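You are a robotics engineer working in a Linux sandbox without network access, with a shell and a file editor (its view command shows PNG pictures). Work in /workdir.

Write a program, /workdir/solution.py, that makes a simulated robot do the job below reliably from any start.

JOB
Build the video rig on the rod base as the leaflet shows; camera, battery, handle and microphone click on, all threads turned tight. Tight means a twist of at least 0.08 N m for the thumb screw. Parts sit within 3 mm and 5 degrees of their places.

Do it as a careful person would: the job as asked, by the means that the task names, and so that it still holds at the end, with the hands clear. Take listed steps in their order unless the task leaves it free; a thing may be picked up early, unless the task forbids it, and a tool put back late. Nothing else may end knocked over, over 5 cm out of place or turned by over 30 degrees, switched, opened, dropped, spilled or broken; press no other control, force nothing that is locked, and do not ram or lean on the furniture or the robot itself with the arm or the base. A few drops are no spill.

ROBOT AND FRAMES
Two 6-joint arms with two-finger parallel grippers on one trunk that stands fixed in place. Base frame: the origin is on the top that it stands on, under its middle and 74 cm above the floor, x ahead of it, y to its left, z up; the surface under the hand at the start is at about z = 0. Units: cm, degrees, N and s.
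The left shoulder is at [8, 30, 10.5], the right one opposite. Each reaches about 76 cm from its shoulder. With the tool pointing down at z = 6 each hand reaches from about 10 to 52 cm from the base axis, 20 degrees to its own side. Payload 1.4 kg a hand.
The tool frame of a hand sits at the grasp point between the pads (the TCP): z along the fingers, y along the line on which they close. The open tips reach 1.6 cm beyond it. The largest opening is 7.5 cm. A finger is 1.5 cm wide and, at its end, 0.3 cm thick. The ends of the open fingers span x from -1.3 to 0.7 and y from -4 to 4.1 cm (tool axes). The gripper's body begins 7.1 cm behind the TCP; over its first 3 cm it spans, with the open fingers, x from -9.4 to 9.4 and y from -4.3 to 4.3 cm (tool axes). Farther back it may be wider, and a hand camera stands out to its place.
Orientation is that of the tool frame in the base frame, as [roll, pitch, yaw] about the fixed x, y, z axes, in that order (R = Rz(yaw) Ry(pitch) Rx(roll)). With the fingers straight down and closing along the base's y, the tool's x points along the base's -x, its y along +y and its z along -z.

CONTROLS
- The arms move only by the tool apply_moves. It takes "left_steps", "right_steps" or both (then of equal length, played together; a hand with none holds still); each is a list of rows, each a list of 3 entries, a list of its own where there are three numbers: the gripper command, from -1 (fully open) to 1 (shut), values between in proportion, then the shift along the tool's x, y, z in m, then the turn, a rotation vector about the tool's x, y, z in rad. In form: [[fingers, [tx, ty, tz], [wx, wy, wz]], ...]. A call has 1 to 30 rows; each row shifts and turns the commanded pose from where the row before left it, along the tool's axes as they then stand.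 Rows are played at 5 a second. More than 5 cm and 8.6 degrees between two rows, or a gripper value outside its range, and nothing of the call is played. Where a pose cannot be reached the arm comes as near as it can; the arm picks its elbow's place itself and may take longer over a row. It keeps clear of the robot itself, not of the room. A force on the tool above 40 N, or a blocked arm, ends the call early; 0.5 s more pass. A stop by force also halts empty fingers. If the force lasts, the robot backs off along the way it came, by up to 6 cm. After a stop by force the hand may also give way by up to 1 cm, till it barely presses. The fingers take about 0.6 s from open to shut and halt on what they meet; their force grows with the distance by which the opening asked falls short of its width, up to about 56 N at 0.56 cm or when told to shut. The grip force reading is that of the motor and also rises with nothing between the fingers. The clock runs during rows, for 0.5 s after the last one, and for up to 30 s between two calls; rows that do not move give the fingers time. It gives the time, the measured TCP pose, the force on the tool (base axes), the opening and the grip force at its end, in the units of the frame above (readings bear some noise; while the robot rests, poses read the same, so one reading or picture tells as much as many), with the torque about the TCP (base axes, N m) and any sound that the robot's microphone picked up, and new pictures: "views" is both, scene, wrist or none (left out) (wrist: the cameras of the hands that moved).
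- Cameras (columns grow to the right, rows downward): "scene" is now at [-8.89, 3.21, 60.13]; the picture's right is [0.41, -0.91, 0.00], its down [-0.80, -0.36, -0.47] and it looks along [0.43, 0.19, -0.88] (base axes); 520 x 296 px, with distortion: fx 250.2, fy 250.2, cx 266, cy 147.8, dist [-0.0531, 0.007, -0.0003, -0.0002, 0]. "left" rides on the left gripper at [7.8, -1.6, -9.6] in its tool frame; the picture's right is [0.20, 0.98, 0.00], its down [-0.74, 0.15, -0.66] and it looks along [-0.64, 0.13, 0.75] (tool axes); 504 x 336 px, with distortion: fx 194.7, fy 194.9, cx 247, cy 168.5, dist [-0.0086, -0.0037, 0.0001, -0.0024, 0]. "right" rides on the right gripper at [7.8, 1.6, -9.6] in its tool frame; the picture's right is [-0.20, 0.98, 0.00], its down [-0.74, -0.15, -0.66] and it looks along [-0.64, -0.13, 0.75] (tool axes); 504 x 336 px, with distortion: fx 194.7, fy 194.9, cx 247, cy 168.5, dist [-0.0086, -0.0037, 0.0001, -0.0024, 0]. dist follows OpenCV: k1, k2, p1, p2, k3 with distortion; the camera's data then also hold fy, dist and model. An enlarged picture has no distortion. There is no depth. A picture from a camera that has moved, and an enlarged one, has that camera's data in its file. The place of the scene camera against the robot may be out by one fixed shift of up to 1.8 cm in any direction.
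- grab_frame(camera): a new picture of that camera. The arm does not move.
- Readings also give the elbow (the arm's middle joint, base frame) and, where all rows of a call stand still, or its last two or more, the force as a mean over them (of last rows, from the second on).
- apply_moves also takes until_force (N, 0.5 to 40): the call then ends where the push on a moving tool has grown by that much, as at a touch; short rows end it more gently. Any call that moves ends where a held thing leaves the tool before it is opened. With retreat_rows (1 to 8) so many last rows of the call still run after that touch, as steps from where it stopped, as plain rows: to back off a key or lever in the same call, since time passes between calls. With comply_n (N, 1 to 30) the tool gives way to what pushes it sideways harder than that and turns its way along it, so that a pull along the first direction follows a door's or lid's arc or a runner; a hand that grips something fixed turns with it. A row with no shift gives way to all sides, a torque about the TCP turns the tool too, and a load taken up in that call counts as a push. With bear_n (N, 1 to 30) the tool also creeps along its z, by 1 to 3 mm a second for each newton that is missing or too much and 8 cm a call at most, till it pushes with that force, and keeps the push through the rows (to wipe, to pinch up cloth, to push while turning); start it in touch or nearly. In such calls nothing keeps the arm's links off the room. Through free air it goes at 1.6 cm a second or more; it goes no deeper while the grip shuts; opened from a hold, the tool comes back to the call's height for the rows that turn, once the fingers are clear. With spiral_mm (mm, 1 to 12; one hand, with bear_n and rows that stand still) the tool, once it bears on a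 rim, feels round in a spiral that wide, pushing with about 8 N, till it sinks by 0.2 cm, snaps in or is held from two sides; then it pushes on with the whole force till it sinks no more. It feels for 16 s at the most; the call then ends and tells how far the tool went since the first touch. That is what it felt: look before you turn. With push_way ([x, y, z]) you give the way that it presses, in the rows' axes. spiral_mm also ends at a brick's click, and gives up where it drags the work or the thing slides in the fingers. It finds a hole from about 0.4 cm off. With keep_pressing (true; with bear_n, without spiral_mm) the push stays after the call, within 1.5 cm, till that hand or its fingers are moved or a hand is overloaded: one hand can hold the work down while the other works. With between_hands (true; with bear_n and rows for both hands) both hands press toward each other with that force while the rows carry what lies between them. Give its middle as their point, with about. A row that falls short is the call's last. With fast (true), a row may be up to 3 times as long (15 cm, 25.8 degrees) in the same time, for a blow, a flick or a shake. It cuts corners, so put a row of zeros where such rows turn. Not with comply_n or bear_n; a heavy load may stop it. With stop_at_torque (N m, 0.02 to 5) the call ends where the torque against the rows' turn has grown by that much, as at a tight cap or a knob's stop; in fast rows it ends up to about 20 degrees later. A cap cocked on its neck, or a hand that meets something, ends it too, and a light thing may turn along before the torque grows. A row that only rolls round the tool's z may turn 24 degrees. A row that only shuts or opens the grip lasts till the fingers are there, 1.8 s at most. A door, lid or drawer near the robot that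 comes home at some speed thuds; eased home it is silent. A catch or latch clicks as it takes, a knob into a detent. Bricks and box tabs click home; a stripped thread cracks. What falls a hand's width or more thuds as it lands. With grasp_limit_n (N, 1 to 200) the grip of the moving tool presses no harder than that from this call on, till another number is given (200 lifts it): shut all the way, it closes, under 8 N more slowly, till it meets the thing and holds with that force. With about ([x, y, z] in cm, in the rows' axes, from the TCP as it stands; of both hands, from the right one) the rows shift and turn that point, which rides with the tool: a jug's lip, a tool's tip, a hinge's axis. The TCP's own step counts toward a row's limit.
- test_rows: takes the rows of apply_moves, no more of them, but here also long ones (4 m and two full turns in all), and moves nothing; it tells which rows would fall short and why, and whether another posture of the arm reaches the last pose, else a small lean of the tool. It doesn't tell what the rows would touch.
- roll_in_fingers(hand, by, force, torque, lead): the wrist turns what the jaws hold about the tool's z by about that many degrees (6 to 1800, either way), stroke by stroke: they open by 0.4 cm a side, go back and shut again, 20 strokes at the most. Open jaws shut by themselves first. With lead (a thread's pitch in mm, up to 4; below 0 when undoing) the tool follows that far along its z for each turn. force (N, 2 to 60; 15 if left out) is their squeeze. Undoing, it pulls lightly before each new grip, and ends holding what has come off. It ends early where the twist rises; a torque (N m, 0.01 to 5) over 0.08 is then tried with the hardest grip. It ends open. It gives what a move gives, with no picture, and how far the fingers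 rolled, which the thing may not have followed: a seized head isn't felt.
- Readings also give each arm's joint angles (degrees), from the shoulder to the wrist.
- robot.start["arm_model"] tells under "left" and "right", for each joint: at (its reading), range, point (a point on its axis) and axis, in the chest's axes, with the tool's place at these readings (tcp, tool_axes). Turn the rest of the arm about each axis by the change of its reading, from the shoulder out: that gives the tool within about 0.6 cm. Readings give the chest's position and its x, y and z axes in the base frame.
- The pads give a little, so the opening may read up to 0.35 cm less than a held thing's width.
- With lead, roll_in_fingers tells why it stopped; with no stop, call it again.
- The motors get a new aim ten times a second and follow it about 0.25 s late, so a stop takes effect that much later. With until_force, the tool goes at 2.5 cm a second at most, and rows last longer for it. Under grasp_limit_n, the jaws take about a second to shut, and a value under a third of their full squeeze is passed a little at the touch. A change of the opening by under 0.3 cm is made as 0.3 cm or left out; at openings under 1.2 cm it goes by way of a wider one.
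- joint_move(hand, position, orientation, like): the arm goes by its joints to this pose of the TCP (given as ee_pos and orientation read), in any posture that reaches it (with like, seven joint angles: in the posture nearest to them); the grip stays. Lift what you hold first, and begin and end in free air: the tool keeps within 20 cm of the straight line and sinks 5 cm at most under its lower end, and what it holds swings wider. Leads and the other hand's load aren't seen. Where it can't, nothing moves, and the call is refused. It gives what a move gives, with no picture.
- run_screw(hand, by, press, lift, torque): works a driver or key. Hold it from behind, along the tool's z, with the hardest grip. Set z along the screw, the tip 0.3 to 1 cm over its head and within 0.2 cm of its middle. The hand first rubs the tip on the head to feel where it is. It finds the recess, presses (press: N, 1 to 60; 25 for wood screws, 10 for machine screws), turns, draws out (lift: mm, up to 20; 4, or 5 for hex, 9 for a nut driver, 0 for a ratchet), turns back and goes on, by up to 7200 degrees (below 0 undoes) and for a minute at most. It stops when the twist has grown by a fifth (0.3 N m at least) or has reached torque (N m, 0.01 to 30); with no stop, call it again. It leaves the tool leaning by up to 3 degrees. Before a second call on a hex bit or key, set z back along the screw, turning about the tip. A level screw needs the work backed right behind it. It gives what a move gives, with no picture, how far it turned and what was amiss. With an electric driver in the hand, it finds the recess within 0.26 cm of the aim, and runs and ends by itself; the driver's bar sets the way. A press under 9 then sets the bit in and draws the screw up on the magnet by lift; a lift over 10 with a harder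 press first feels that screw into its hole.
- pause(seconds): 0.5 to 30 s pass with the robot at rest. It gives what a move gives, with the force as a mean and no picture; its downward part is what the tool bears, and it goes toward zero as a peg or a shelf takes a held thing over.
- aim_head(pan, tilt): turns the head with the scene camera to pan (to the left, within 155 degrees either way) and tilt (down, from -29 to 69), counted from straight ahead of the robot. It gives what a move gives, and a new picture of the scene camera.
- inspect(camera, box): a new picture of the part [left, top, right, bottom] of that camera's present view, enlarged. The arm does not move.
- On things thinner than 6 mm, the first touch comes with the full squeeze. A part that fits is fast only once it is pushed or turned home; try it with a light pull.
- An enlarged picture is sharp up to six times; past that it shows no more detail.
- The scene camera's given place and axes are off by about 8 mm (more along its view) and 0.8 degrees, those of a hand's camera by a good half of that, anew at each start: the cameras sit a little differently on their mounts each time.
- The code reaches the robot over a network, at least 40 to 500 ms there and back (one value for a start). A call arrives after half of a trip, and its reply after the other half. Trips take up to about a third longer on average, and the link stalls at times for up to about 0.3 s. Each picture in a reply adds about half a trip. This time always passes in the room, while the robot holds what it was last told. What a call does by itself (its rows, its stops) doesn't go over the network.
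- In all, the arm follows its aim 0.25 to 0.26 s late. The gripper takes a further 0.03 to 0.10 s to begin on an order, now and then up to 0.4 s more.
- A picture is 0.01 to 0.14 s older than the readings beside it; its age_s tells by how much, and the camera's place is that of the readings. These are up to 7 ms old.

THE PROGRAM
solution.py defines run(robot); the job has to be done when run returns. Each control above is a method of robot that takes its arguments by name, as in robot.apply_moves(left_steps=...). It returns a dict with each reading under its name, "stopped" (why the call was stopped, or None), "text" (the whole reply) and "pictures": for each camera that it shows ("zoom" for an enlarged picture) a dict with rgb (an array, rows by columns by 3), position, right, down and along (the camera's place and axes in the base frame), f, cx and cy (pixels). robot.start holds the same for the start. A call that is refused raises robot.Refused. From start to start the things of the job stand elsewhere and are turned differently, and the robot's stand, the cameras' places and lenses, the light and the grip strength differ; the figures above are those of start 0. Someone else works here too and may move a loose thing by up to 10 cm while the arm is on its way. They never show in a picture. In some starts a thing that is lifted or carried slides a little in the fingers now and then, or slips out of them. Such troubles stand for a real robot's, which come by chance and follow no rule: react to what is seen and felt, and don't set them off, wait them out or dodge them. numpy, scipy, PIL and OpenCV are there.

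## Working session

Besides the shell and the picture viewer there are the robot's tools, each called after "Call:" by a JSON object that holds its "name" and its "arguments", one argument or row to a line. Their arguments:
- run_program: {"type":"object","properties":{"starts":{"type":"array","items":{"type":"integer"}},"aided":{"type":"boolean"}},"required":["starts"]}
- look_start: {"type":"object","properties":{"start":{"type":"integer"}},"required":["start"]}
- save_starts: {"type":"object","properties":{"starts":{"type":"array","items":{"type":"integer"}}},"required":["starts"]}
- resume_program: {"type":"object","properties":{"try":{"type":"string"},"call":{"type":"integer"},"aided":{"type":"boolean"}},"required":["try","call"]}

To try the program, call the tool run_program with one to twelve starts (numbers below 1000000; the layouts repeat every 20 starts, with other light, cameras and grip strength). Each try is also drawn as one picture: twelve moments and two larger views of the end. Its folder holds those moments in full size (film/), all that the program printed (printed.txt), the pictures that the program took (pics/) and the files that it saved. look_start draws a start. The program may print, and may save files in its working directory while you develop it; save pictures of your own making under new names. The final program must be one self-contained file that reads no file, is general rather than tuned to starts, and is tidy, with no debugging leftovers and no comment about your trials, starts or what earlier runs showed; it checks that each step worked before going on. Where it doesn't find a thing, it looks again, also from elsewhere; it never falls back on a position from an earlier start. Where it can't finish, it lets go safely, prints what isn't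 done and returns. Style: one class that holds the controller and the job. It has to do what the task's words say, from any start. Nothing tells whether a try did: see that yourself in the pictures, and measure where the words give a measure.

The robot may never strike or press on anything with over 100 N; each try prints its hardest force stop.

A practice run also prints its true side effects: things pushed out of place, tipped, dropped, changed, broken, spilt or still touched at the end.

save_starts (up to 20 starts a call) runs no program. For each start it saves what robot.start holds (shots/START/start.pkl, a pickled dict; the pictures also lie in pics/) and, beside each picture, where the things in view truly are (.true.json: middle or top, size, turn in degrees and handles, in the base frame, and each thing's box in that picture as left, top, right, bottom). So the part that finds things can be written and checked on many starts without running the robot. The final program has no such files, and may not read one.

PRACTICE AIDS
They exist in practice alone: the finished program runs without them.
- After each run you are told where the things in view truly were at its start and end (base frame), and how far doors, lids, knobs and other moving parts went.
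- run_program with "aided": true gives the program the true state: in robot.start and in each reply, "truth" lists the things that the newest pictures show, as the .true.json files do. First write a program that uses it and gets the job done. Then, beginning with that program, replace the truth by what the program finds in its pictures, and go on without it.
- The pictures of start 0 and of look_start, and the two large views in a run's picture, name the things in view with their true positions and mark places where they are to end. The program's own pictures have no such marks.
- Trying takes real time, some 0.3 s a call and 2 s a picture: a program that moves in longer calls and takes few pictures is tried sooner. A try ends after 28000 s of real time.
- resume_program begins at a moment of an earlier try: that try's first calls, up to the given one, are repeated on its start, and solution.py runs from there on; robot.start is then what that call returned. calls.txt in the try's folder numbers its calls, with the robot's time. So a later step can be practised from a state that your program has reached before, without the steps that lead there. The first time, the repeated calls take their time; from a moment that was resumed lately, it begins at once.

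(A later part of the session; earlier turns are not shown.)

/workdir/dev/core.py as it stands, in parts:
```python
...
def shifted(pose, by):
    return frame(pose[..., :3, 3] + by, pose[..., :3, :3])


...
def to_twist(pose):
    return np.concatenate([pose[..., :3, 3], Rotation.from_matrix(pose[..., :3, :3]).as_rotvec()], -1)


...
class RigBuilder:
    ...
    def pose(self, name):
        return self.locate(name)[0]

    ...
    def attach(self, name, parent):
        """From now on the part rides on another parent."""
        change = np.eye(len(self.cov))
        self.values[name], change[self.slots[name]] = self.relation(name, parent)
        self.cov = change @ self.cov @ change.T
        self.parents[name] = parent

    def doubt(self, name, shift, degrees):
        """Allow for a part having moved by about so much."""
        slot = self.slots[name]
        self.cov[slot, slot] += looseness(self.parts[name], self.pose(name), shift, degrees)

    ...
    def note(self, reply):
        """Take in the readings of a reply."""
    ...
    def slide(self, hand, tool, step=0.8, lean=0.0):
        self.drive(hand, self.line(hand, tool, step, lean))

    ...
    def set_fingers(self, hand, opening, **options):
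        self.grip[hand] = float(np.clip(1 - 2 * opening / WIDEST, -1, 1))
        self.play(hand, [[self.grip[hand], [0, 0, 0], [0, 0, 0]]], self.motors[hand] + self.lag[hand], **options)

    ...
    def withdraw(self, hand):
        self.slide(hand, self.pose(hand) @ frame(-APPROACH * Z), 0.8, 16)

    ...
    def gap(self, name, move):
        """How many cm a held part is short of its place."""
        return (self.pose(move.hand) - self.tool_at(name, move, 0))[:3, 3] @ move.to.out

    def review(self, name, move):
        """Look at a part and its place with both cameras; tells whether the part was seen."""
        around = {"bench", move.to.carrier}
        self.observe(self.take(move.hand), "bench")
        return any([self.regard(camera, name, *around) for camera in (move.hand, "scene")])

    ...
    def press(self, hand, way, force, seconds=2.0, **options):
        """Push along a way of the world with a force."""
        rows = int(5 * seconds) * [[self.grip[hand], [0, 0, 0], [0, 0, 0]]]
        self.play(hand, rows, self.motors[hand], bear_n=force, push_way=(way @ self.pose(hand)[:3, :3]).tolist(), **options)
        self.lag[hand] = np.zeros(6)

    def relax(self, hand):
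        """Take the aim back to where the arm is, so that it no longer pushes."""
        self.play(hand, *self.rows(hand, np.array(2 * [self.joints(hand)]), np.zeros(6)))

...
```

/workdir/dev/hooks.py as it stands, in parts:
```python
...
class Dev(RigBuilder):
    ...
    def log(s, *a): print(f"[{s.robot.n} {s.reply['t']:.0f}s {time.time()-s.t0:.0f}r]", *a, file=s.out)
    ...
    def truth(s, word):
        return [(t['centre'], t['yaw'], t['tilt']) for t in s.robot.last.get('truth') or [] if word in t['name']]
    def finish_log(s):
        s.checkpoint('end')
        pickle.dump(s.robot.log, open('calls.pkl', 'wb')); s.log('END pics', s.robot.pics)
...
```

```bash
cd /workdir; cat src/g_hands.py src/h_job.py dev/hooks.py dev/x3.py dev/build.py dev/lg.sh; sed -n 316,332p src/a_geo.py
```

```text
    # ------------------------------------------------------------ taking and leaving

    def regard(self, camera, name, *others):
        """Look closely at a part and at what is around it; tells whether the part was seen."""
        view = self.take(camera, self.outline_of(name, 2.0), 6.0 if camera == "scene" else 3.0)
        for other in others:
            self.observe(view, other)
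        return self.observe(view, name, tries=2) is not None

    def pick(self, name, move):
        """Take a part from where it lies or from the other hand."""
        hand, kind, giver = move.hand, self.parts[name], self.parents[name]

        def tool(back):
            return self.pose(name) @ move.grasp @ frame(-back * Z)
        self.set_fingers(hand, kind.opening(move.width))
        self.travel(hand, self.joints_for(hand, tool(APPROACH), 16))
        for back in (2.0, 0.0):
            self.doubt(name, 0.1, 1.0)
            if not self.regard(hand, name, "bench"):
                raise RuntimeError(f"the {name} is not where it was")
            self.slide(hand, self.within_reach(hand, tool(back), 8), 0.6, 16)
        self.settle(hand, self.within_reach(hand, tool(0), 8), 0.1)
        self.set_fingers(hand, 0)
        if abs(self.opening(hand) + 0.1 - move.width) > 0.3 + 0.05 * move.width:
            raise RuntimeError(f"the fingers did not close on the {name}")
        self.attach(name, hand)
        offset = to_twist(self.values[name] @ move.grasp) * [1, 0, 1, 0, 1, 0]
        self.add(name, hand, from_twist(offset) @ inverse(move.grasp), looseness(kind, np.eye(4), 0.12, 2.5))
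        if giver in HANDS:
            self.set_fingers(giver, kind.opening(self.opening(giver) + 0.1))
            self.withdraw(giver)
        else:
            self.slide(hand, shifted(self.pose(hand), 3.5 * Z), 0.6, 16)

    def withdraw(self, hand):
        self.slide(hand, self.pose(hand) @ frame(-APPROACH * Z), 0.8, 16)

    def hand_over(self, name, move):
        """Hold a part out and take it with the other hand."""
        giver = self.parents[name]
        self.travel(giver, self.meeting(name, giver, inverse(self.values[name]), move.grasp))
        self.doubt(name, 0.15, 2.5)
        for camera in (giver, "scene"):
            self.regard(camera, name)
        self.pick(name, move)

    def tool_at(self, name, move, gap):
        """The tool's pose that holds a part so many cm short of its place."""
        place = move.to
        return shifted(self.pose(place.carrier) @ place.offset @ move.turn, gap * place.out) @ inverse(self.values[name])

    def gap(self, name, move):
        """How many cm a held part is short of its place."""
        return (self.pose(move.hand) - self.tool_at(name, move, 0))[:3, 3] @ move.to.out

    def review(self, name, move):
        """Look at a part and its place with both cameras; tells whether the part was seen."""
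        around = {"bench", move.to.carrier}
        self.observe(self.take(move.hand), "bench")
        return any([self.regard(camera, name, *around) for camera in (move.hand, "scene")])

    def line_up(self, name, move, gap, tolerance, aside=np.zeros(3)):
        """Bring the front of a held part right before its opening."""
        points = self.parts[name].model.points
        ahead = points @ (move.to.out @ self.pose(name)[:3, :3])
        self.settle(move.hand, shifted(self.tool_at(name, move, move.to.depth + gap), aside), tolerance,
                    carry(self.values[name], points[ahead < ahead.min() + 0.3]), move.to.out)

    def enter(self, name, move):
        """Ease the front of a held part into its opening; where it catches, look again and try beside that."""
        hand, place = move.hand, move.to
        first = unit(np.cross(place.out, X))
        for radius, angle in zip((0, 0, 0) + 6 * (0.13,), np.radians(np.arange(9) * 120 + np.arange(9) // 6 * 60)):
            aside = radius * (np.cos(angle) * first + np.sin(angle) * np.cross(place.out, first))
            self.line_up(name, move, 0.35, 0.06, aside)
            if self.advance(name, move, place.depth - 0.65, 0.2, aside) < place.depth - min(0.3, place.depth / 4):
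                return
            self.relax(hand)
            self.doubt(name, 0.05, 1.5)
            self.review(name, move)
            self.slide(hand, self.tool_at(name, move, place.depth + 0.5), 0.4)
        raise RuntimeError(f"the {name} did not go in")

    def press(self, hand, way, force, seconds=2.0, **options):
        """Push along a way of the world with a force."""
        rows = int(5 * seconds) * [[self.grip[hand], [0, 0, 0], [0, 0, 0]]]
        self.play(hand, rows, self.motors[hand], bear_n=force, push_way=(way @ self.pose(hand)[:3, :3]).tolist(), **options)
        self.lag[hand] = np.zeros(6)

    def relax(self, hand):
        """Take the aim back to where the arm is, so that it no longer pushes."""
        self.play(hand, *self.rows(hand, np.array(2 * [self.joints(hand)]), np.zeros(6)))

    def put(self, name, move):
        """Set a held part down at a place, or fit it there."""
        self.present(name, move)
        if move.to.depth:
            self.enter(name, move)
        self.finish(name, move)
        self.leave(name, move)

    def finish(self, name, move):
        """Take a part that has entered its place the rest of the way."""
        kind = PARTS[name] if move.to.step else None
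        if kind == "screw":
            self.screw_in(name, move)
        elif kind in ("support", "hood"):
            aim = 0
            for _ in range(5):
                left = self.advance(name, move, aim, 0.4)
                if abs(left) < 0.06:
                    break
                aim -= left
        else:
            self.advance(name, move, -0.8 if move.to.depth else -0.15, 0.5)

    def screw_in(self, name, move):
        """Run a thumb screw down stroke by stroke, then have its twist measured."""
        hand, kind = move.hand, self.parts[name]
        turns = frame(axes=turn(2, np.radians(np.arange(0, 360, 7.5))) @ turn(1, np.pi))
        for stroke in range(30):
            middle = move.to.pose[:3, 3] * [1, 1, 0] + (self.pose(name)[2, 3] + 1.85) * Z
            postures = self.joints_for(hand, shifted(turns, middle))
            order = np.argsort(postures[:, 5])
            free = (leeway(postures[order]) > 3) & (self.room(hand, postures[order], 3.0, [name]) > 0.3)
            now = np.abs(postures[order, 5] - self.joints(hand)[5]).argmin()
            free[now] = True
            order = order[free & (np.cumsum(~free) == np.cumsum(~free)[now])][:30]
            self.drive(hand, postures[order][postures[order, 5] <= self.joints(hand)[5] + 0.07][::-1])
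            self.set_fingers(hand, 0, grasp_limit_n=20)
            path = self.joints_for(hand, shifted(turns[order], middle - np.outer(np.linspace(0.1, 0.25, len(order)), Z)))
            resisted = self.play(hand, *self.rows(hand, path, np.sign(np.gradient(path, axis=0)) * FRICTION_LAG), stop_at_torque=0.1)
            resisted = resisted or self.lag[hand][5] > np.radians(1)
            if stroke == 0:
                self.add(name, "bench", frame(middle - 1.85 * Z), looseness(kind, np.eye(4), 0.05, 2))
            self.set_fingers(hand, 3.0)
            self.doubt(name, (0.02, 0.02, 0.1), 0.5)
            if not self.regard(hand, name, "bench"):
                raise RuntimeError(f"the {name} is not in its hole")
            if self.pose(name)[2, 3] < move.to.pose[2, 3] + (0.15 if resisted else 0) and self.tighten(hand, postures[order]):
                return
        raise RuntimeError(f"the {name} did not come tight")

    def tighten(self, hand, postures):
        """Tells whether the twist rose well above what counts as tight."""
        now = np.abs(postures[:, 5] - self.joints(hand)[5]).argmin()
        self.drive(hand, postures[np.linspace(now, len(postures) // 3, abs(now - len(postures) // 3) + 1).astype(int)])
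        self.settle(hand, self.values["stand"] @ skeleton(hand, postures[len(postures) // 3])[2] @ self.values[hand], 0.1)
        reply = self.note(self.robot.roll_in_fingers(hand=hand, by=120, force=15, torque=0.14, lead=0.8))
        self.lag[hand] = np.zeros(6)
        self.set_fingers(hand, 3.0, grasp_limit_n=200)
        return "rose to the torque" in (reply["stopped"] or "")

    def present(self, name, move):
        hand, place = move.hand, move.to
        self.travel(hand, self.joints_for(hand, self.tool_at(name, move, place.depth + 1.5)))
        self.doubt(name, 0.15, 2.5)
        self.review(name, move)
        self.line_up(name, move, 0.7, 1.0)
        self.review(name, move)

    def leave(self, name, move):
        """Let go of a part at its place and see where it has come to rest."""
        hand, place, kind = move.hand, move.to, self.parts[name]
        if self.held(hand):
            self.relax(hand)
            pose = shifted(place.offset @ move.turn, self.gap(name, move) * place.out)
            play = (0.04 + 0.2 * np.abs(place.out), 0.7) if place.depth > 2 else (0.15, 2.5)
            self.add(name, place.carrier, pose, looseness(kind, pose, *play))
            self.set_fingers(hand, kind.opening(move.width))
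        self.withdraw(hand)
        if not self.review(name, move):
            raise RuntimeError(f"the {name} did not stay where it was put")

    def advance(self, name, move, gap, step, aside=np.zeros(3)):
        """Ease a held part toward its place, and give the gap that is left."""
        self.shake(move.hand, self.line(move.hand, shifted(self.tool_at(name, move, gap), aside), step), 1.4, 5)
        return self.gap(name, move)

    def goal(self, step):
        kind, carrier, at, way = STEPS[step]
        return make_place(self.pose(carrier) @ frame(at), unit(way), np.linalg.norm(way), final=True, carrier=carrier,
                          offset=frame(at), step=step, steepness=-0.999 if kind == "screw" else 0.5)

    # ------------------------------------------------------------ the job

    def prepare(self):
        """Clear the view, find everything and learn the arms' errors."""
        for hand in HANDS:
            now = self.joints(hand)
            self.glide(hand, [now, raised(now), raised(parked(hand)), parked(hand)])
        self.find_bench()
        self.search(self.tiles(), self.missing())
        for hand in HANDS:
            self.calibrate(hand)
        self.margin = 1.5

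    def bring(self, name, goals, until_held=False):
        """Take a part to one of its goals, planning anew after each grasp."""
        for _ in range(12):
            moves = self.plan(name, goals)
            if not moves:
                raise RuntimeError(f"no way to move the {name}")
            if self.parents[name] != moves[0].hand:
                self.pick(name, moves[0])
            elif moves[0].to is None:
                self.hand_over(name, moves[1])
            elif until_held and moves[0].to.final:
                return moves[0]
            else:
                self.put(name, moves[0])
                if moves[0].to.final:
                    return
        raise RuntimeError(f"the {name} took too many grasps")
import pickle, os, time, sys, glob
np.set_printoptions(suppress=True, linewidth=170, precision=2)
class Tap:
    def __init__(s, robot):
        s.r, s.n, s.log, s.start, s.Refused, s.truth, s.pics = robot, 0, [], robot.start, robot.Refused, {}, 0
        s.keep(robot.start)
    def keep(s, r):
        for t in r.get('truth') or []:
            if 'centre' in t: s.truth.setdefault(t['name'], []).append(t)
    def __getattr__(s, name):
        def call(**k):
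            r = getattr(s.r, name)(**k); s.n += 1; s.pics += len(r.get('pictures') or {})
            s.log.append((s.n, name, k, {a: b for a, b in r.items() if a not in ('pictures',)}))
            s.keep(r); s.last = r
            return r
        return call
def overlay(view, items, label, size=420):
    im = np.uint8(255 * (view.image.clip(0, 255) / 255) ** .7)
    im = cv2.resize(im, None, fx=2, fy=2, interpolation=cv2.INTER_CUBIC)[..., ::-1].copy()
    for px, f in items:
        for p, k in zip(px, f):
            cv2.circle(im, tuple(np.int32(((p + .5) * 2 - .5) * 8)), 10, (255, 255, 0) if k < 0 else (0, 255, 0) if k > .5 else (255, 0, 255), -1, cv2.LINE_AA, 3)
    cv2.putText(im, label[:70], (4, 22), 0, .7, (255, 0, 0), 2, cv2.LINE_AA)
    return im
class Dev(RigBuilder):
    verbose = 1
    def __init__(s, robot, resume=None):
        tap = Tap(robot); os.makedirs('ov', exist_ok=True); os.makedirs('ck', exist_ok=True)
        s.out = open('log.txt', 'w', buffering=1); s.t0 = time.time()
        if resume:
            d = pickle.load(open(resume, 'rb')); tap.n = d.pop('n'); s.__dict__.update(d); s.robot = tap
            s.lenses = {k: dict(v, rgb=np.zeros(v['rgb'], np.uint8)) if isinstance(v['rgb'], tuple) else v for k, v in s.lenses.items()}
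            s.kinds = kinds_of_parts(); s.parts = {n: s.kinds[PARTS[n]] for n in s.parts}
            s.bench, s.stand, s.keep_out = bench_shape(), stand_shape(), keep_out_shape()
            s.furniture = shape([p for p in s.bench.solids if p.colour != "board"], 5); s.building_room = shape([box(both(7), (-12, 27), (0, 20), "white")], 5)
        else: RigBuilder.__init__(s, tap)
    def log(s, *a): print(f"[{s.robot.n} {s.reply['t']:.0f}s {time.time()-s.t0:.0f}r]", *a, file=s.out)
    def checkpoint(s, tag):
        d = {k: v for k, v in s.__dict__.items() if k not in ('robot', 'kinds', 'bench', 'stand', 'keep_out', 'furniture', 'building_room', 'out', 't0')}
        d['parts'] = list(s.parts); d['n'] = s.robot.n
        d['lenses'] = {k: dict(v, rgb=np.shape(v['rgb'])) for k, v in s.lenses.items()}; d['reply'] = dict(s.reply, pictures={})
        pickle.dump(d, open(f'ck/{s.robot.n}.pkl', 'wb'))
        if tag: s.log('CHECKPOINT', tag)
    def put(s, name, move):
        s.move, s.name = move, name; s.log('PUT', name, move.hand, move.to.step, to_twist(move.to.pose)); return RigBuilder.put(s, name, move)
    def pick(s, name, move):
        s.move, s.name = move, name; s.log('PICK', name, move.hand, 'w', move.width, 'grasp', move.grasp[:3, 3], move.grasp[:3, 2]); return RigBuilder.pick(s, name, move)
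    def truth(s, word):
        return [(t['centre'], t['yaw'], t['tilt']) for t in s.robot.last.get('truth') or [] if word in t['name']]
    def finish_log(s):
        s.checkpoint('end')
        pickle.dump(s.robot.log, open('calls.pkl', 'wb')); s.log('END pics', s.robot.pics)
    def take(s, *a, **k):
        v = RigBuilder.take(s, *a, **k); v.n = s.robot.n; v.items = []; v.label = f'{v.n} {v.camera}'
        if v.camera in HANDS:
            d = np.linalg.norm(v.given[:3, 3] - (s.tool_reading(v.camera) @ frame((7.8, -1.6 * SIDE[v.camera], -9.6)))[:3, 3])
            if d > .2: s.log(f'  STILL MOVING {d:.2f}')
        return v
    def observe(s, view, name, *a, **k):
        cam = view.camera + ' camera'; before = s.relation(name, cam)[0]; m = s.model(name)
        fit = RigBuilder.observe(s, view, name, *a, **k)
        after = s.relation(name, cam)[0]
        d = np.linalg.norm(carry(after, m.middle[None]) - carry(before, m.middle[None]))
        if not hasattr(view, 'items'): view.items = []; view.n = s.robot.n; view.label = ''
        if fit:
            pc = pieces_in_view(view, m, after, s.screen(view.camera, name)); off = np.abs(np.sum((project(view, carry(after, fit.pieces.at)) - project(view, carry(fit.pose, fit.pieces.at))) * fit.pieces.normal, 1)).mean()
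            s.log(f'  see {view.camera}:{name} share {fit.share:.2f} n {fit.count} surprise {fit.surprise:.1f} moved {d:.2f}cm {apart(before, after)[1]:.1f}deg off {off:.1f}px' + (f' colour {colour_match(view, m, fit.pose, s.screen(view.camera, name)):.2f}' if name in s.parts else ''))
            view.items.append((project(view, carry(after, fit.pieces.at)), fit.found))
        else:
            pc = pieces_in_view(view, m, after, s.screen(view.camera, name))
            s.log(f'  see {view.camera}:{name} FAILED n {len(pc.at)}'); view.items.append((pc.pixel, np.full(len(pc.at), -1)))
        view.label += f' {name}' + ('' if fit else '!')
        cv2.imwrite(f'ov/{view.n:04d}.jpg', overlay(view, view.items, view.label))
        return fit
    def identify(s, view, name, near, reach):
        ok = RigBuilder.identify(s, view, name, near, reach)
        s.log('identify', name, np.array(near), ok, to_twist(s.pose(name)) if ok else '')
        if not ok: cv2.imwrite(f'ov/{view.n:04d}.jpg', overlay(view, [], f'{view.n} no {name}'))
        return ok
    def play(s, hand, rows, aim, **o):
        if s.margin < 2: s.checkpoint('')
        try: return RigBuilder.play(s, hand, rows, aim, **o)
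        finally:
            r = s.reply; extra = s.extra()
            if s.verbose > 1 or o or extra or not np.any([row[1] for row in rows]): s.log('  play', hand, len(rows), {k: np.round(v, 2).tolist() for k, v in o.items()}, 'lag', np.degrees(aim - s.motors[hand]), 'F', r[hand + '_contact_force'], 'w', r[hand + '_grip_width'], extra)
    def leave(s, name, move):
        try: RigBuilder.leave(s, name, move)
        finally: s.log('LEFT', name, to_twist(s.pose(name)), 'off', np.array(apart(s.pose(name), s.pose(move.to.carrier) @ move.to.offset @ move.turn)), s.truth(name.rstrip(' 12').split()[-1]))
    def extra(s): return [l for l in s.reply['text'].split('\n') if not l.startswith(('t:', 'left_', 'right_', 'chest', 'head', 'left joints', 'right joints'))]
    def advance(s, name, move, gap, *a, **k):
        g = RigBuilder.advance(s, name, move, gap, *a, **k); h = move.hand; e = s.pose(h) @ inverse(s.tool_at(name, move, g))
        s.log(f'  advance to {gap:.2f} got {g:.2f} lag', np.degrees(s.lag[h]), 'F', s.reply[h + '_contact_force'], 'side', (s.pose(h) - s.tool_at(name, move, g))[:3, 3], np.degrees(to_twist(e)[3:])); return g
    def settle(s, hand, tool, tolerance, points=np.zeros((1, 3)), *a):
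        n = s.robot.n; RigBuilder.settle(s, hand, tool, tolerance, points, *a); e = carry(s.pose(hand), points) - carry(tool, points)
        s.log(f'  settle in {s.robot.n-n}', e.mean(0), f'{np.linalg.norm(e, axis=1).max():.2f}')
    def route(s, hand, goal):
        t = time.time(); p = RigBuilder.route(s, hand, goal); s.log(f'  route {hand} {len(p)} nodes {time.time()-t:.1f}s to', np.degrees(goal).round()); return p
    def plan(s, name, *a, **k):
        t = time.time(); p = RigBuilder.plan(s, name, *a, **k)
        s.log(f'PLAN {name} {time.time()-t:.1f}s', show_plan(s, name, p)); return p
def show_plan(j, name, p):
    if not p: return 'FAIL'
    lean = lambda T: int(np.degrees(np.arccos(-T[2, 2])))
    return f'{lean(j.pose(name) @ p[0].grasp)}>' + ' '.join(m.hand[0] + ('H' if m.to is None else ('' if m.to.final else 'S' if m.to.depth else 'T') + str(lean(m.to.pose @ m.turn @ m.grasp))) for m in p) + f':{p[0].total-REGRASP*len(p):.1f}'
def run(robot):
    j=Dev(robot,'/workdir/runs/036_start4/ck/362.pkl');m,name=j.move,j.name;h=m.hand
    try:
        j.screw_in(name,m);j.leave(name,m);j.placed['near thumb screw']=name;j.checkpoint('screws')
        for step,name in (('lens support','lens support'),):
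            goal=j.goal(step);j.log('in way',j.in_the_way(name,goal))
            j.bring(name,[goal]);j.placed[step]=name;j.checkpoint(step)
        name='camera';goal=j.goal(name)
        m=j.bring(name,[goal],True);j.move=m;j.name=name;j.present(name,m);j.enter(name,m);j.finish(name,m)
    finally: j.finish_log()
import sys,glob
s=''.join(open(f).read() for f in sorted(glob.glob('/workdir/src/[a-z]_*.py')))
open('/workdir/dev/core.py','w').write(s)
if sys.argv[1:]==['final']: open('/workdir/solution.py','w').write(s)
elif sys.argv[1:]: open('/workdir/solution.py','w').write(s+'\n\n'+open('/workdir/dev/hooks.py').read()+'\n'+open('/workdir/dev/'+sys.argv[1]).read())
#!/bin/bash
# usage: lg.sh RUN [from-call]
f=$(ls -d /workdir/runs/$1*/log.txt | head -1)
awk -v n=${2:-0} '{split($1,a,"[");if(a[2]+0>=n)print}' $f | grep -v -E "bench share|bench FAILED|play (left|right) 1 \{(\}|'grasp)|route |stop_at_torque" | sed -E 's/ +/ /g; s/surprise/sur/; s/ off [0-9.]+px//' | cut -c1-${3:-210}
        profile = profile + cv2.remap(view.image, at.astype(np.float32), None, cv2.INTER_LINEAR,
                                      borderMode=cv2.BORDER_REPLICATE) / 5
    change = profile[:, 2:] - profile[:, :-2]
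    slope = np.linalg.norm(change, axis=2)
    contrast = np.linalg.norm(change / (profile[:, 2:] + profile[:, :-2] + 50), axis=2)[:, 1:-1]
    before, here, after = slope[:, :-2], slope[:, 1:-1], slope[:, 2:]
    peak = (here > before) & (here >= after)
    place = steps[2:-2] + np.where(peak, 0.5 * (after - before) / np.maximum(2 * here - before - after, 1e-6), 0)
    return place, peak * np.clip((contrast - 0.025) / 0.15, 0, 1)


def pixel_rates(view, pose, pieces):
    """How far each piece moves along its normal for a twist of the model in its own frame."""
    points = carry(pose, pieces.at)
    slant = np.sum(pieces.normal * points[:, :2], 1) / points[:, 2]
    rate = (np.c_[pieces.normal, -slant] * (view.f / points[:, 2:])) @ pose[:3, :3]
    return np.c_[rate, np.cross(pieces.at, rate)]
```

```bash
cd /workdir; cat > dev/x3.py <<'E'
def run(robot):
    j=Dev(robot,'/workdir/runs/037_start4/ck/447.pkl');m,name=j.move,j.name;h=m.hand
    try:
        j.log('gap',j.gap(name,m))
        j.relax(h);j.log('gap',j.gap(name,m),j.reply['text'])
        for f in (10,20,30):
            j.press(h,-Z,f,3.0);j.log('press',f,'gap',j.gap(name,m),j.reply['text'])
        j.relax(h);j.log('relaxed gap',j.gap(name,m),j.reply[h+'_contact_force'])
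        j.review(name,m); j.log(j.truth('camera'))
    finally: j.finish_log()
E
python3 dev/build.py x3.py
```

```text
(no output)
```

Call:
{"name": "resume_program", "arguments": {
  "try": "037_start4",
  "call": 447,
  "aided": true
}}

```text
start 4: the program ran to its end; ended at 1335 s after 8 calls; force stops 0; side effects: rig camera is still touched; picture: runs/038_start4/film.png
truly, at the start (base frame, cm): rig rod middle [30.8, 23.0, 1.5], turned -28.0 degrees; rig rod middle [45.2, 46.9, 1.5], turned -52.0 degrees; lens support middle [32.6, 50.3, 2.8], turned -83.0 degrees; matte box hood middle [29.8, 38.0, 6.1], turned 159.0 degrees; orange filter slide middle [43.0, 22.8, 5.8], turned -90.0 degrees; green filter slide middle [43.0, 17.2, 5.8], turned -90.0 degrees; thumb screw middle [41.5, -3.2, 1.8], turned -156.0 degrees; thumb screw middle [45.6, 27.6, 1.8], turned -127.0 degrees; box camera middle [22.2, -22.0, 3.6], turned 15.0 degrees; block battery middle [46.1, -29.0, 2.8], turned 169.0 degrees; top handle middle [46.7, -13.8, 2.1], turned 172.0 degrees; rig microphone middle [48.2, 4.2, 2.0], turned -97.0 degrees; white lead middle [42.0, -38.0, 0.3]; green lead middle [42.0, -41.5, 0.3]; yellow lead middle [42.0, -45.0, 0.3]; white plug middle [25.0, -38.0, 0.6], turned -90.0 degrees
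truly, at the end (base frame, cm): rig rod middle [33.0, 12.5, 3.0], turned -90.0 degrees; rig rod middle [27.0, 12.7, 2.9], turned -89.0 degrees; lens support middle [29.9, 13.4, 3.6], turned -90.0 degrees; matte box hood middle [29.8, 38.0, 6.1], turned 159.0 degrees; orange filter slide middle [43.0, 22.8, 5.8], turned -90.0 degrees; green filter slide middle [43.0, 17.2, 5.8], turned -90.0 degrees; thumb screw middle [27.0, 9.4, 5.2], turned -131.0 degrees; thumb screw middle [33.0, 9.4, 5.2], turned 85.0 degrees; box camera middle [29.9, 6.7, 8.2], turned -91.0 degrees; block battery middle [46.1, -29.0, 2.8], turned 173.0 degrees; top handle middle [46.7, -13.8, 2.1], turned 172.0 degrees; rig microphone middle [48.2, 4.2, 2.0], turned -98.0 degrees; rod base middle [30.0, 2.0, 2.8], turned -90.0 degrees; video rig work board middle [35.5, 8.5, 1.5], turned -90.0 degrees; video rig leaflet middle [63.5, 14.7, 13.3], turned -90.0 degrees
```

```bash
cd /workdir; cat runs/038_start4/log.txt | cut -c1-260 | grep -v -E "^(left_|chest|head|right_joint|right_elbow)"
```

```text
[447 1318s 3r] gap 0.17929541096613694
[448 1322s 11r] gap 0.2697811989510368 t: 1322.4
right_ee_pos: [30.2, 5.71, 10.04]
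right_orientation: [-176.1, 16.7, -87.2]
right_contact_force: [1.5, 2.0, -4.4]
right_wrist_torque: [0.0, 0.0, -0.02]
right_grip_width: 5.58
right_grip_force: 57.6
right joints allow a turn about the tool's z of: [160.0, -80.0]
[449 1326s 19r]   play right 15 {'bear_n': 10, 'push_way': [0.28, 0.02, 0.96]} lag [ 0.08  1.6  -2.66  2.44  0.   -0.04] F [1.4, 1.9, 4.0] w 5.58 []
[449 1326s 19r] press 10 gap 0.22869780863552233 t: 1326.0
right_ee_pos: [30.19, 5.63, 10.01]
right_orientation: [-175.3, 17.8, -87.1]
right_contact_force: [1.4, 1.9, 4.0]
right_mean force: [1.41, 2.6, 3.63]
right_wrist_torque: [-0.42, 0.18, 0.02]
right_grip_width: 5.58
right_grip_force: 57.0
right joints allow a turn about the tool's z of: [160.0, -80.0]
[450 1330s 27r]   play right 15 {'bear_n': 20, 'push_way': [0.3, 0.03, 0.95]} lag [ 0.02  1.77 -3.58  3.78  0.41 -0.04] F [0.1, -1.0, 13.5] w 5.58 []
[450 1330s 27r] press 20 gap -0.0640537297084121 t: 1329.6
right_ee_pos: [30.17, 5.76, 9.71]
right_orientation: [-174.4, 19.6, -86.7]
right_contact_force: [0.1, -1.0, 13.5]
right_mean force: [0.13, 0.81, 12.27]
right_wrist_torque: [-0.42, 0.43, 0.09]
right_grip_width: 5.58
right_grip_force: 57.4
right joints allow a turn about the tool's z of: [160.0, -80.0]
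[451 1333s 34r]   play right 15 {'bear_n': 30, 'push_way': [0.33, 0.04, 0.94]} lag [ 0.29  1.79 -3.31  3.39  1.15  0.05] F [-3.3, -4.5, 23.6] w 5.58 []
[451 1333s 34r] press 30 gap -0.22275107155788554 t: 1333.2
right_ee_pos: [30.08, 5.82, 9.53]
right_orientation: [-174.1, 21.7, -86.5]
right_contact_force: [-3.3, -4.5, 23.6]
right_mean force: [-1.36, -3.85, 21.52]
right_wrist_torque: [-0.35, 0.73, 0.17]
right_grip_width: 5.58
right_grip_force: 56.8
right joints allow a turn about the tool's z of: [160.0, -80.0]
[452 1334s 36r] relaxed gap -0.22275107155788554 [-1.8, -4.8, 23.5]
[453 1334s 37r]   see right:bench share 0.95 n 221 surprise 11.3 moved 0.22cm 0.1deg off 0.2px
[454 1334s 38r]   see right:bench share 0.94 n 244 surprise 0.8 moved 0.02cm 0.1deg off 0.2px
[454 1334s 38r]   see right:camera FAILED n 342
[455 1334s 39r]   see scene:bench share 0.98 n 231 surprise 0.3 moved 0.00cm 0.0deg off 0.3px
[455 1334s 39r]   see scene:camera FAILED n 212
[455 1334s 39r] [([29.9, 6.7, 8.2], -91.0, 2)]
[455 1334s 39r] CHECKPOINT end
[455 1334s 39r] END pics 3
```

```bash
cd /workdir; python3 dev/ov.py 038 453-455; ls runs/038_start4 runs/038_start4/film; cat dev/ov.py; tail -12 runs/038_start4/calls.txt | cut -c1-200
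```

```text
3 pictures
runs/038_start4:
calls.pkl
calls.txt
ck
film
film.png
log.txt
ov
pics
printed.txt
solution.py

runs/038_start4/film:
00_1123s.png
01_1123s.png
02_1184s.png
03_1184s.png
04_1184s.png
05_1251s.png
06_1251s.png
07_1318s.png
08_1318s.png
09_1318s.png
10_1335s.png
11_1335s.png
import sys,glob,cv2,numpy as np
run=glob.glob(f'/workdir/runs/{sys.argv[1]}*')[0];a=sys.argv[2:]
fs=sorted(glob.glob(run+'/ov/*.jpg'));num=lambda f:int(f[-8:-4])
sel=[]
for x in a:
    if '-' in x: lo,hi=map(int,x.split('-'));sel+=[f for f in fs if lo<=num(f)<=hi]
    else: sel+=[f for f in fs if num(f)==int(x)]
n=len(sel);cols=1 if n==1 else 2 if n<=4 else 3 if n<=9 else 4;w=min(1040,1500//cols);h=w*2//3
M=np.zeros((h*((n+cols-1)//cols),w*cols,3),np.uint8)
for k,f in enumerate(sel):
    i=cv2.imread(f);s=min(w/i.shape[1],h/i.shape[0]);i=cv2.resize(i,None,fx=s,fy=s,interpolation=cv2.INTER_AREA)[:h,:w];M[k//cols*h:k//cols*h+i.shape[0],k%cols*w:k%cols*w+i.shape[1]]=i
cv2.imwrite('/tmp/ov.png',M);print(n,'pictures')
444 1309.5 s inspect
445 1312.4 s apply_moves
446 1315.8 s apply_moves
447 1318.3 s apply_moves
448 1322.4 s apply_moves
449 1326.0 s apply_moves
450 1329.6 s apply_moves
451 1333.2 s apply_moves
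452 1334.2 s apply_moves
453 1334.2 s grab_frame
454 1334.5 s inspect
455 1334.8 s inspect
```

View /tmp/ov.png

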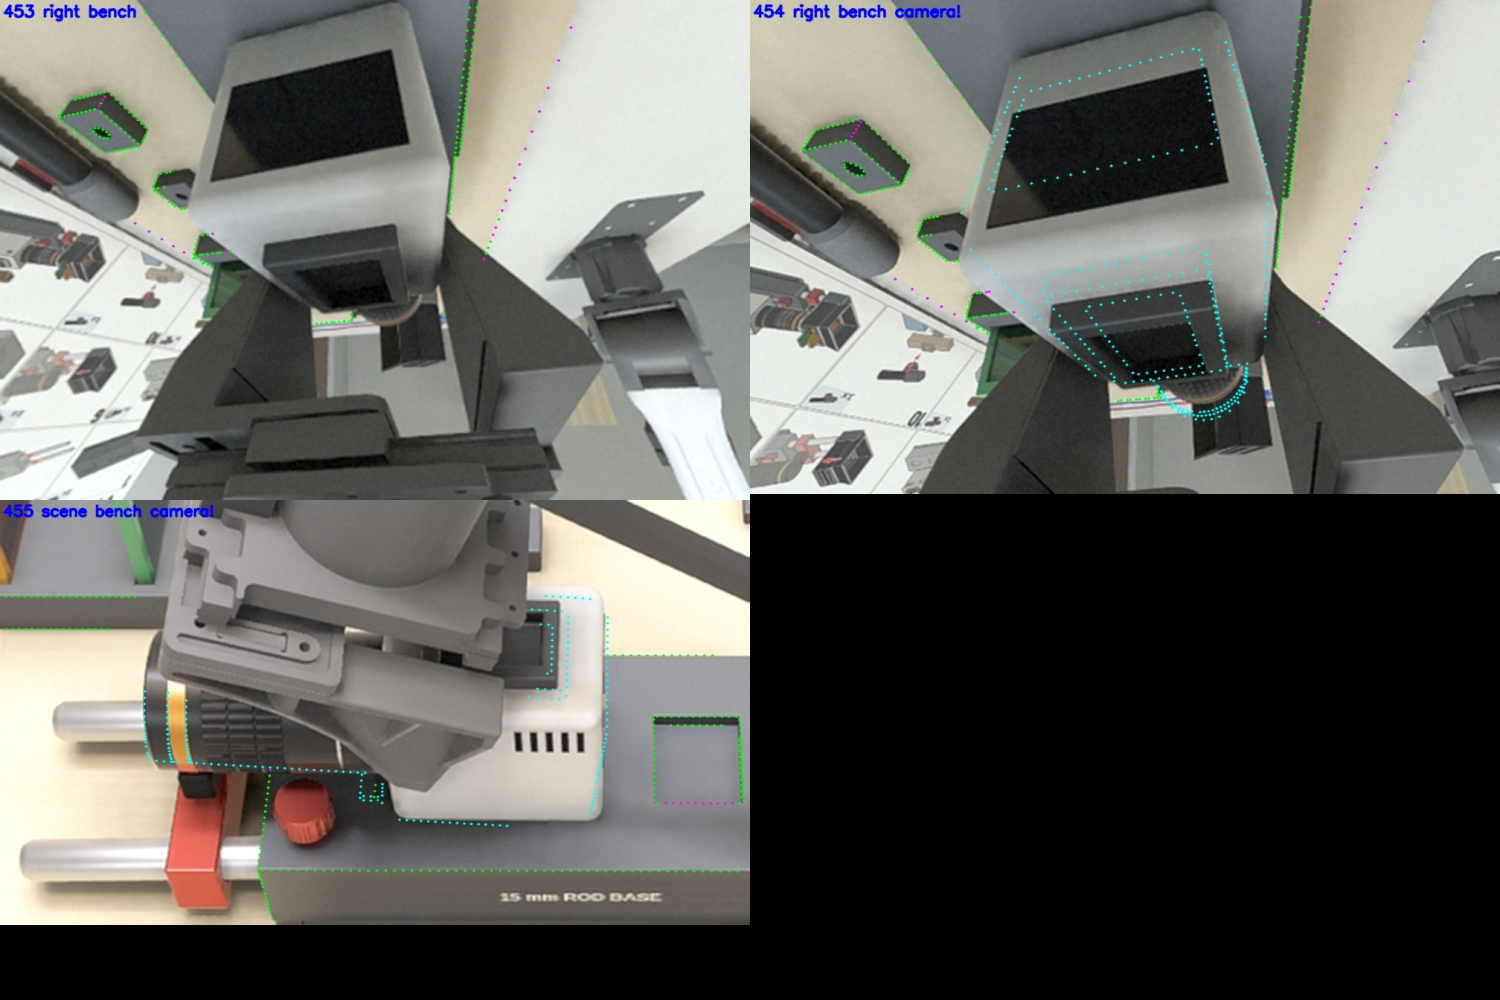

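```bash
cd /workdir; cat > dev/x3.py <<'E'
def run(robot):
    j=Dev(robot,'/workdir/runs/038_start4/ck/455.pkl');m,name=j.move,j.name;h=m.hand
    def show(tag): j.log(tag,'cam',j.pose(name)[:3,3],np.degrees(to_twist(j.pose(name))[3:]),'F',j.reply[h+'_contact_force'],j.reply[h+'_ee_pos'],j.truth('camera'))
    try:
        j.doubt(name,0.3,5);j.review(name,m);show('held')
        j.note(j.robot.pause(seconds=2));show('pause')
        j.slide(h,shifted(j.pose(h),0.5*Z),0.2);show('up .5')
        j.attach(name,'bench')
        j.set_fingers(h,7.0);show('open')
        j.doubt(name,0.2,3);j.withdraw(h);j.review(name,m);show('free');j.review(name,m);show('free')
        j.log(j.robot.last['truth'])
    finally: j.finish_log()
E
python3 dev/build.py x3.py
```

```text
(no output)
```

Call:
{"name": "resume_program", "arguments": {
  "try": "038_start4",
  "call": 455,
  "aided": true
}}

```text
start 4: the program crashed; ended at 1344 s after 6 calls; force stops 1, the hardest at 68 N; side effects: rig base is still touched; picture: runs/039_start4/film.png
truly, at the start (base frame, cm): rig rod middle [30.8, 23.0, 1.5], turned -28.0 degrees; rig rod middle [45.2, 46.9, 1.5], turned -52.0 degrees; lens support middle [32.6, 50.3, 2.8], turned -83.0 degrees; matte box hood middle [29.8, 38.0, 6.1], turned 159.0 degrees; orange filter slide middle [43.0, 22.8, 5.8], turned -90.0 degrees; green filter slide middle [43.0, 17.2, 5.8], turned -90.0 degrees; thumb screw middle [41.5, -3.2, 1.8], turned -156.0 degrees; thumb screw middle [45.6, 27.6, 1.8], turned -127.0 degrees; box camera middle [22.2, -22.0, 3.6], turned 15.0 degrees; block battery middle [46.1, -29.0, 2.8], turned 169.0 degrees; top handle middle [46.7, -13.8, 2.1], turned 172.0 degrees; rig microphone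 middle [48.2, 4.2, 2.0], turned -97.0 degrees; white lead middle [42.0, -38.0, 0.3]; green lead middle [42.0, -41.5, 0.3]; yellow lead middle [42.0, -45.0, 0.3]; white plug middle [25.0, -38.0, 0.6], turned -90.0 degrees
truly, at the end (base frame, cm): rig rod middle [33.0, 12.6, 3.0], turned -90.0 degrees; rig rod middle [27.0, 12.7, 3.0], turned -90.0 degrees; lens support middle [30.0, 13.5, 3.6], turned -90.0 degrees; matte box hood middle [29.8, 38.0, 6.1], turned 159.0 degrees; orange filter slide middle [43.0, 22.8, 5.8], turned -90.0 degrees; green filter slide middle [43.0, 17.2, 5.8], turned -90.0 degrees; thumb screw middle [27.0, 9.4, 5.2], turned -131.0 degrees; box camera middle [30.0, 6.8, 8.2], turned -90.0 degrees; block battery middle [46.1, -29.0, 2.8], turned 164.0 degrees; top handle middle [46.7, -13.8, 2.1], turned 172.0 degrees; rig microphone middle [48.2, 4.2, 2.0], turned -98.0 degrees; rod base middle [30.0, 2.0, 2.8], turned -90.0 degrees; video rig work board middle [35.5, 8.5, 1.5], turned -90.0 degrees; video rig leaflet middle [63.5, 14.7, 13.3], turned -90.0 degrees
Traceback (most recent call last):
  File "solution.py", line 1908, in run
    j.set_fingers(h,7.0);show('open')
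    ~~~~~~~~~~~~~^^^^^^^
  File "solution.py", line 1344, in set_fingers
    self.play(hand, [[self.grip[hand], [0, 0, 0], [0, 0, 0]]], self.motors[hand] + self.lag[hand], **options)
    ~~~~~~~~~^^^^^^^^^^^^^^^^^^^^^^^^^^^^^^^^^^^^^^^^^^^^^^^^^^^^^^^^^^^^^^^^^^^^^^^^^^^^^^^^^^^^^^^^^^^^^^^^
  File "solution.py", line 1876, in play
    try: return RigBuilder.play(s, hand, rows, aim, **o)
                ~~~~~~~~~~~~~~~^^^^^^^^^^^^^^^^^^^^^^^^^
  File "solution.py", line 1269, in play
    raise RuntimeError(f"the {hand} arm was stopped: {stopped}")
RuntimeError: the right arm was stopped: stopped in row 1 (right hand): the force on the tool passed its limit at 68 N (the readings are from after the stop); the commanded pose is now the measured one
```

```bash
cd /workdir; dev/lg.sh 039 0 900; python3 dev/ov.py 039 456-470
```

```text
[457 1334s 13r] see right:camera share 0.93 n 328 sur 1.8 moved 0.15cm 6.5deg colour 0.61
[458 1334s 15r] see scene:camera share 1.01 n 295 sur 3.0 moved 0.02cm 0.2deg colour 0.82
[458 1334s 15r] held cam [0.03 0.89 4.91] [-0.19 -2.25 -0.71] F [-1.8, -4.8, 23.5] [30.08, 5.82, 9.53] [([29.9, 6.8, 8.2], -91.0, 2)]
[459 1342s 21r] pause cam [0.01 0.91 4.89] [-0.11 -2.19 -0.74] F [-1.4, -4.5, 23.0] [30.1, 5.84, 9.53] [([29.9, 6.8, 8.2], -91.0, 2)]
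[460 1343s 25r] up .5 cam [0.07 0.88 4.96] [-0.11 -2.21 -0.78] F [-3.7, -6.7, 16.9] [30.1, 5.84, 9.58] [([29.9, 6.8, 8.2], -91.0, 2)]
[461 1344s 27r] CHECKPOINT end
[461 1344s 27r] END pics 3
3 pictures
```

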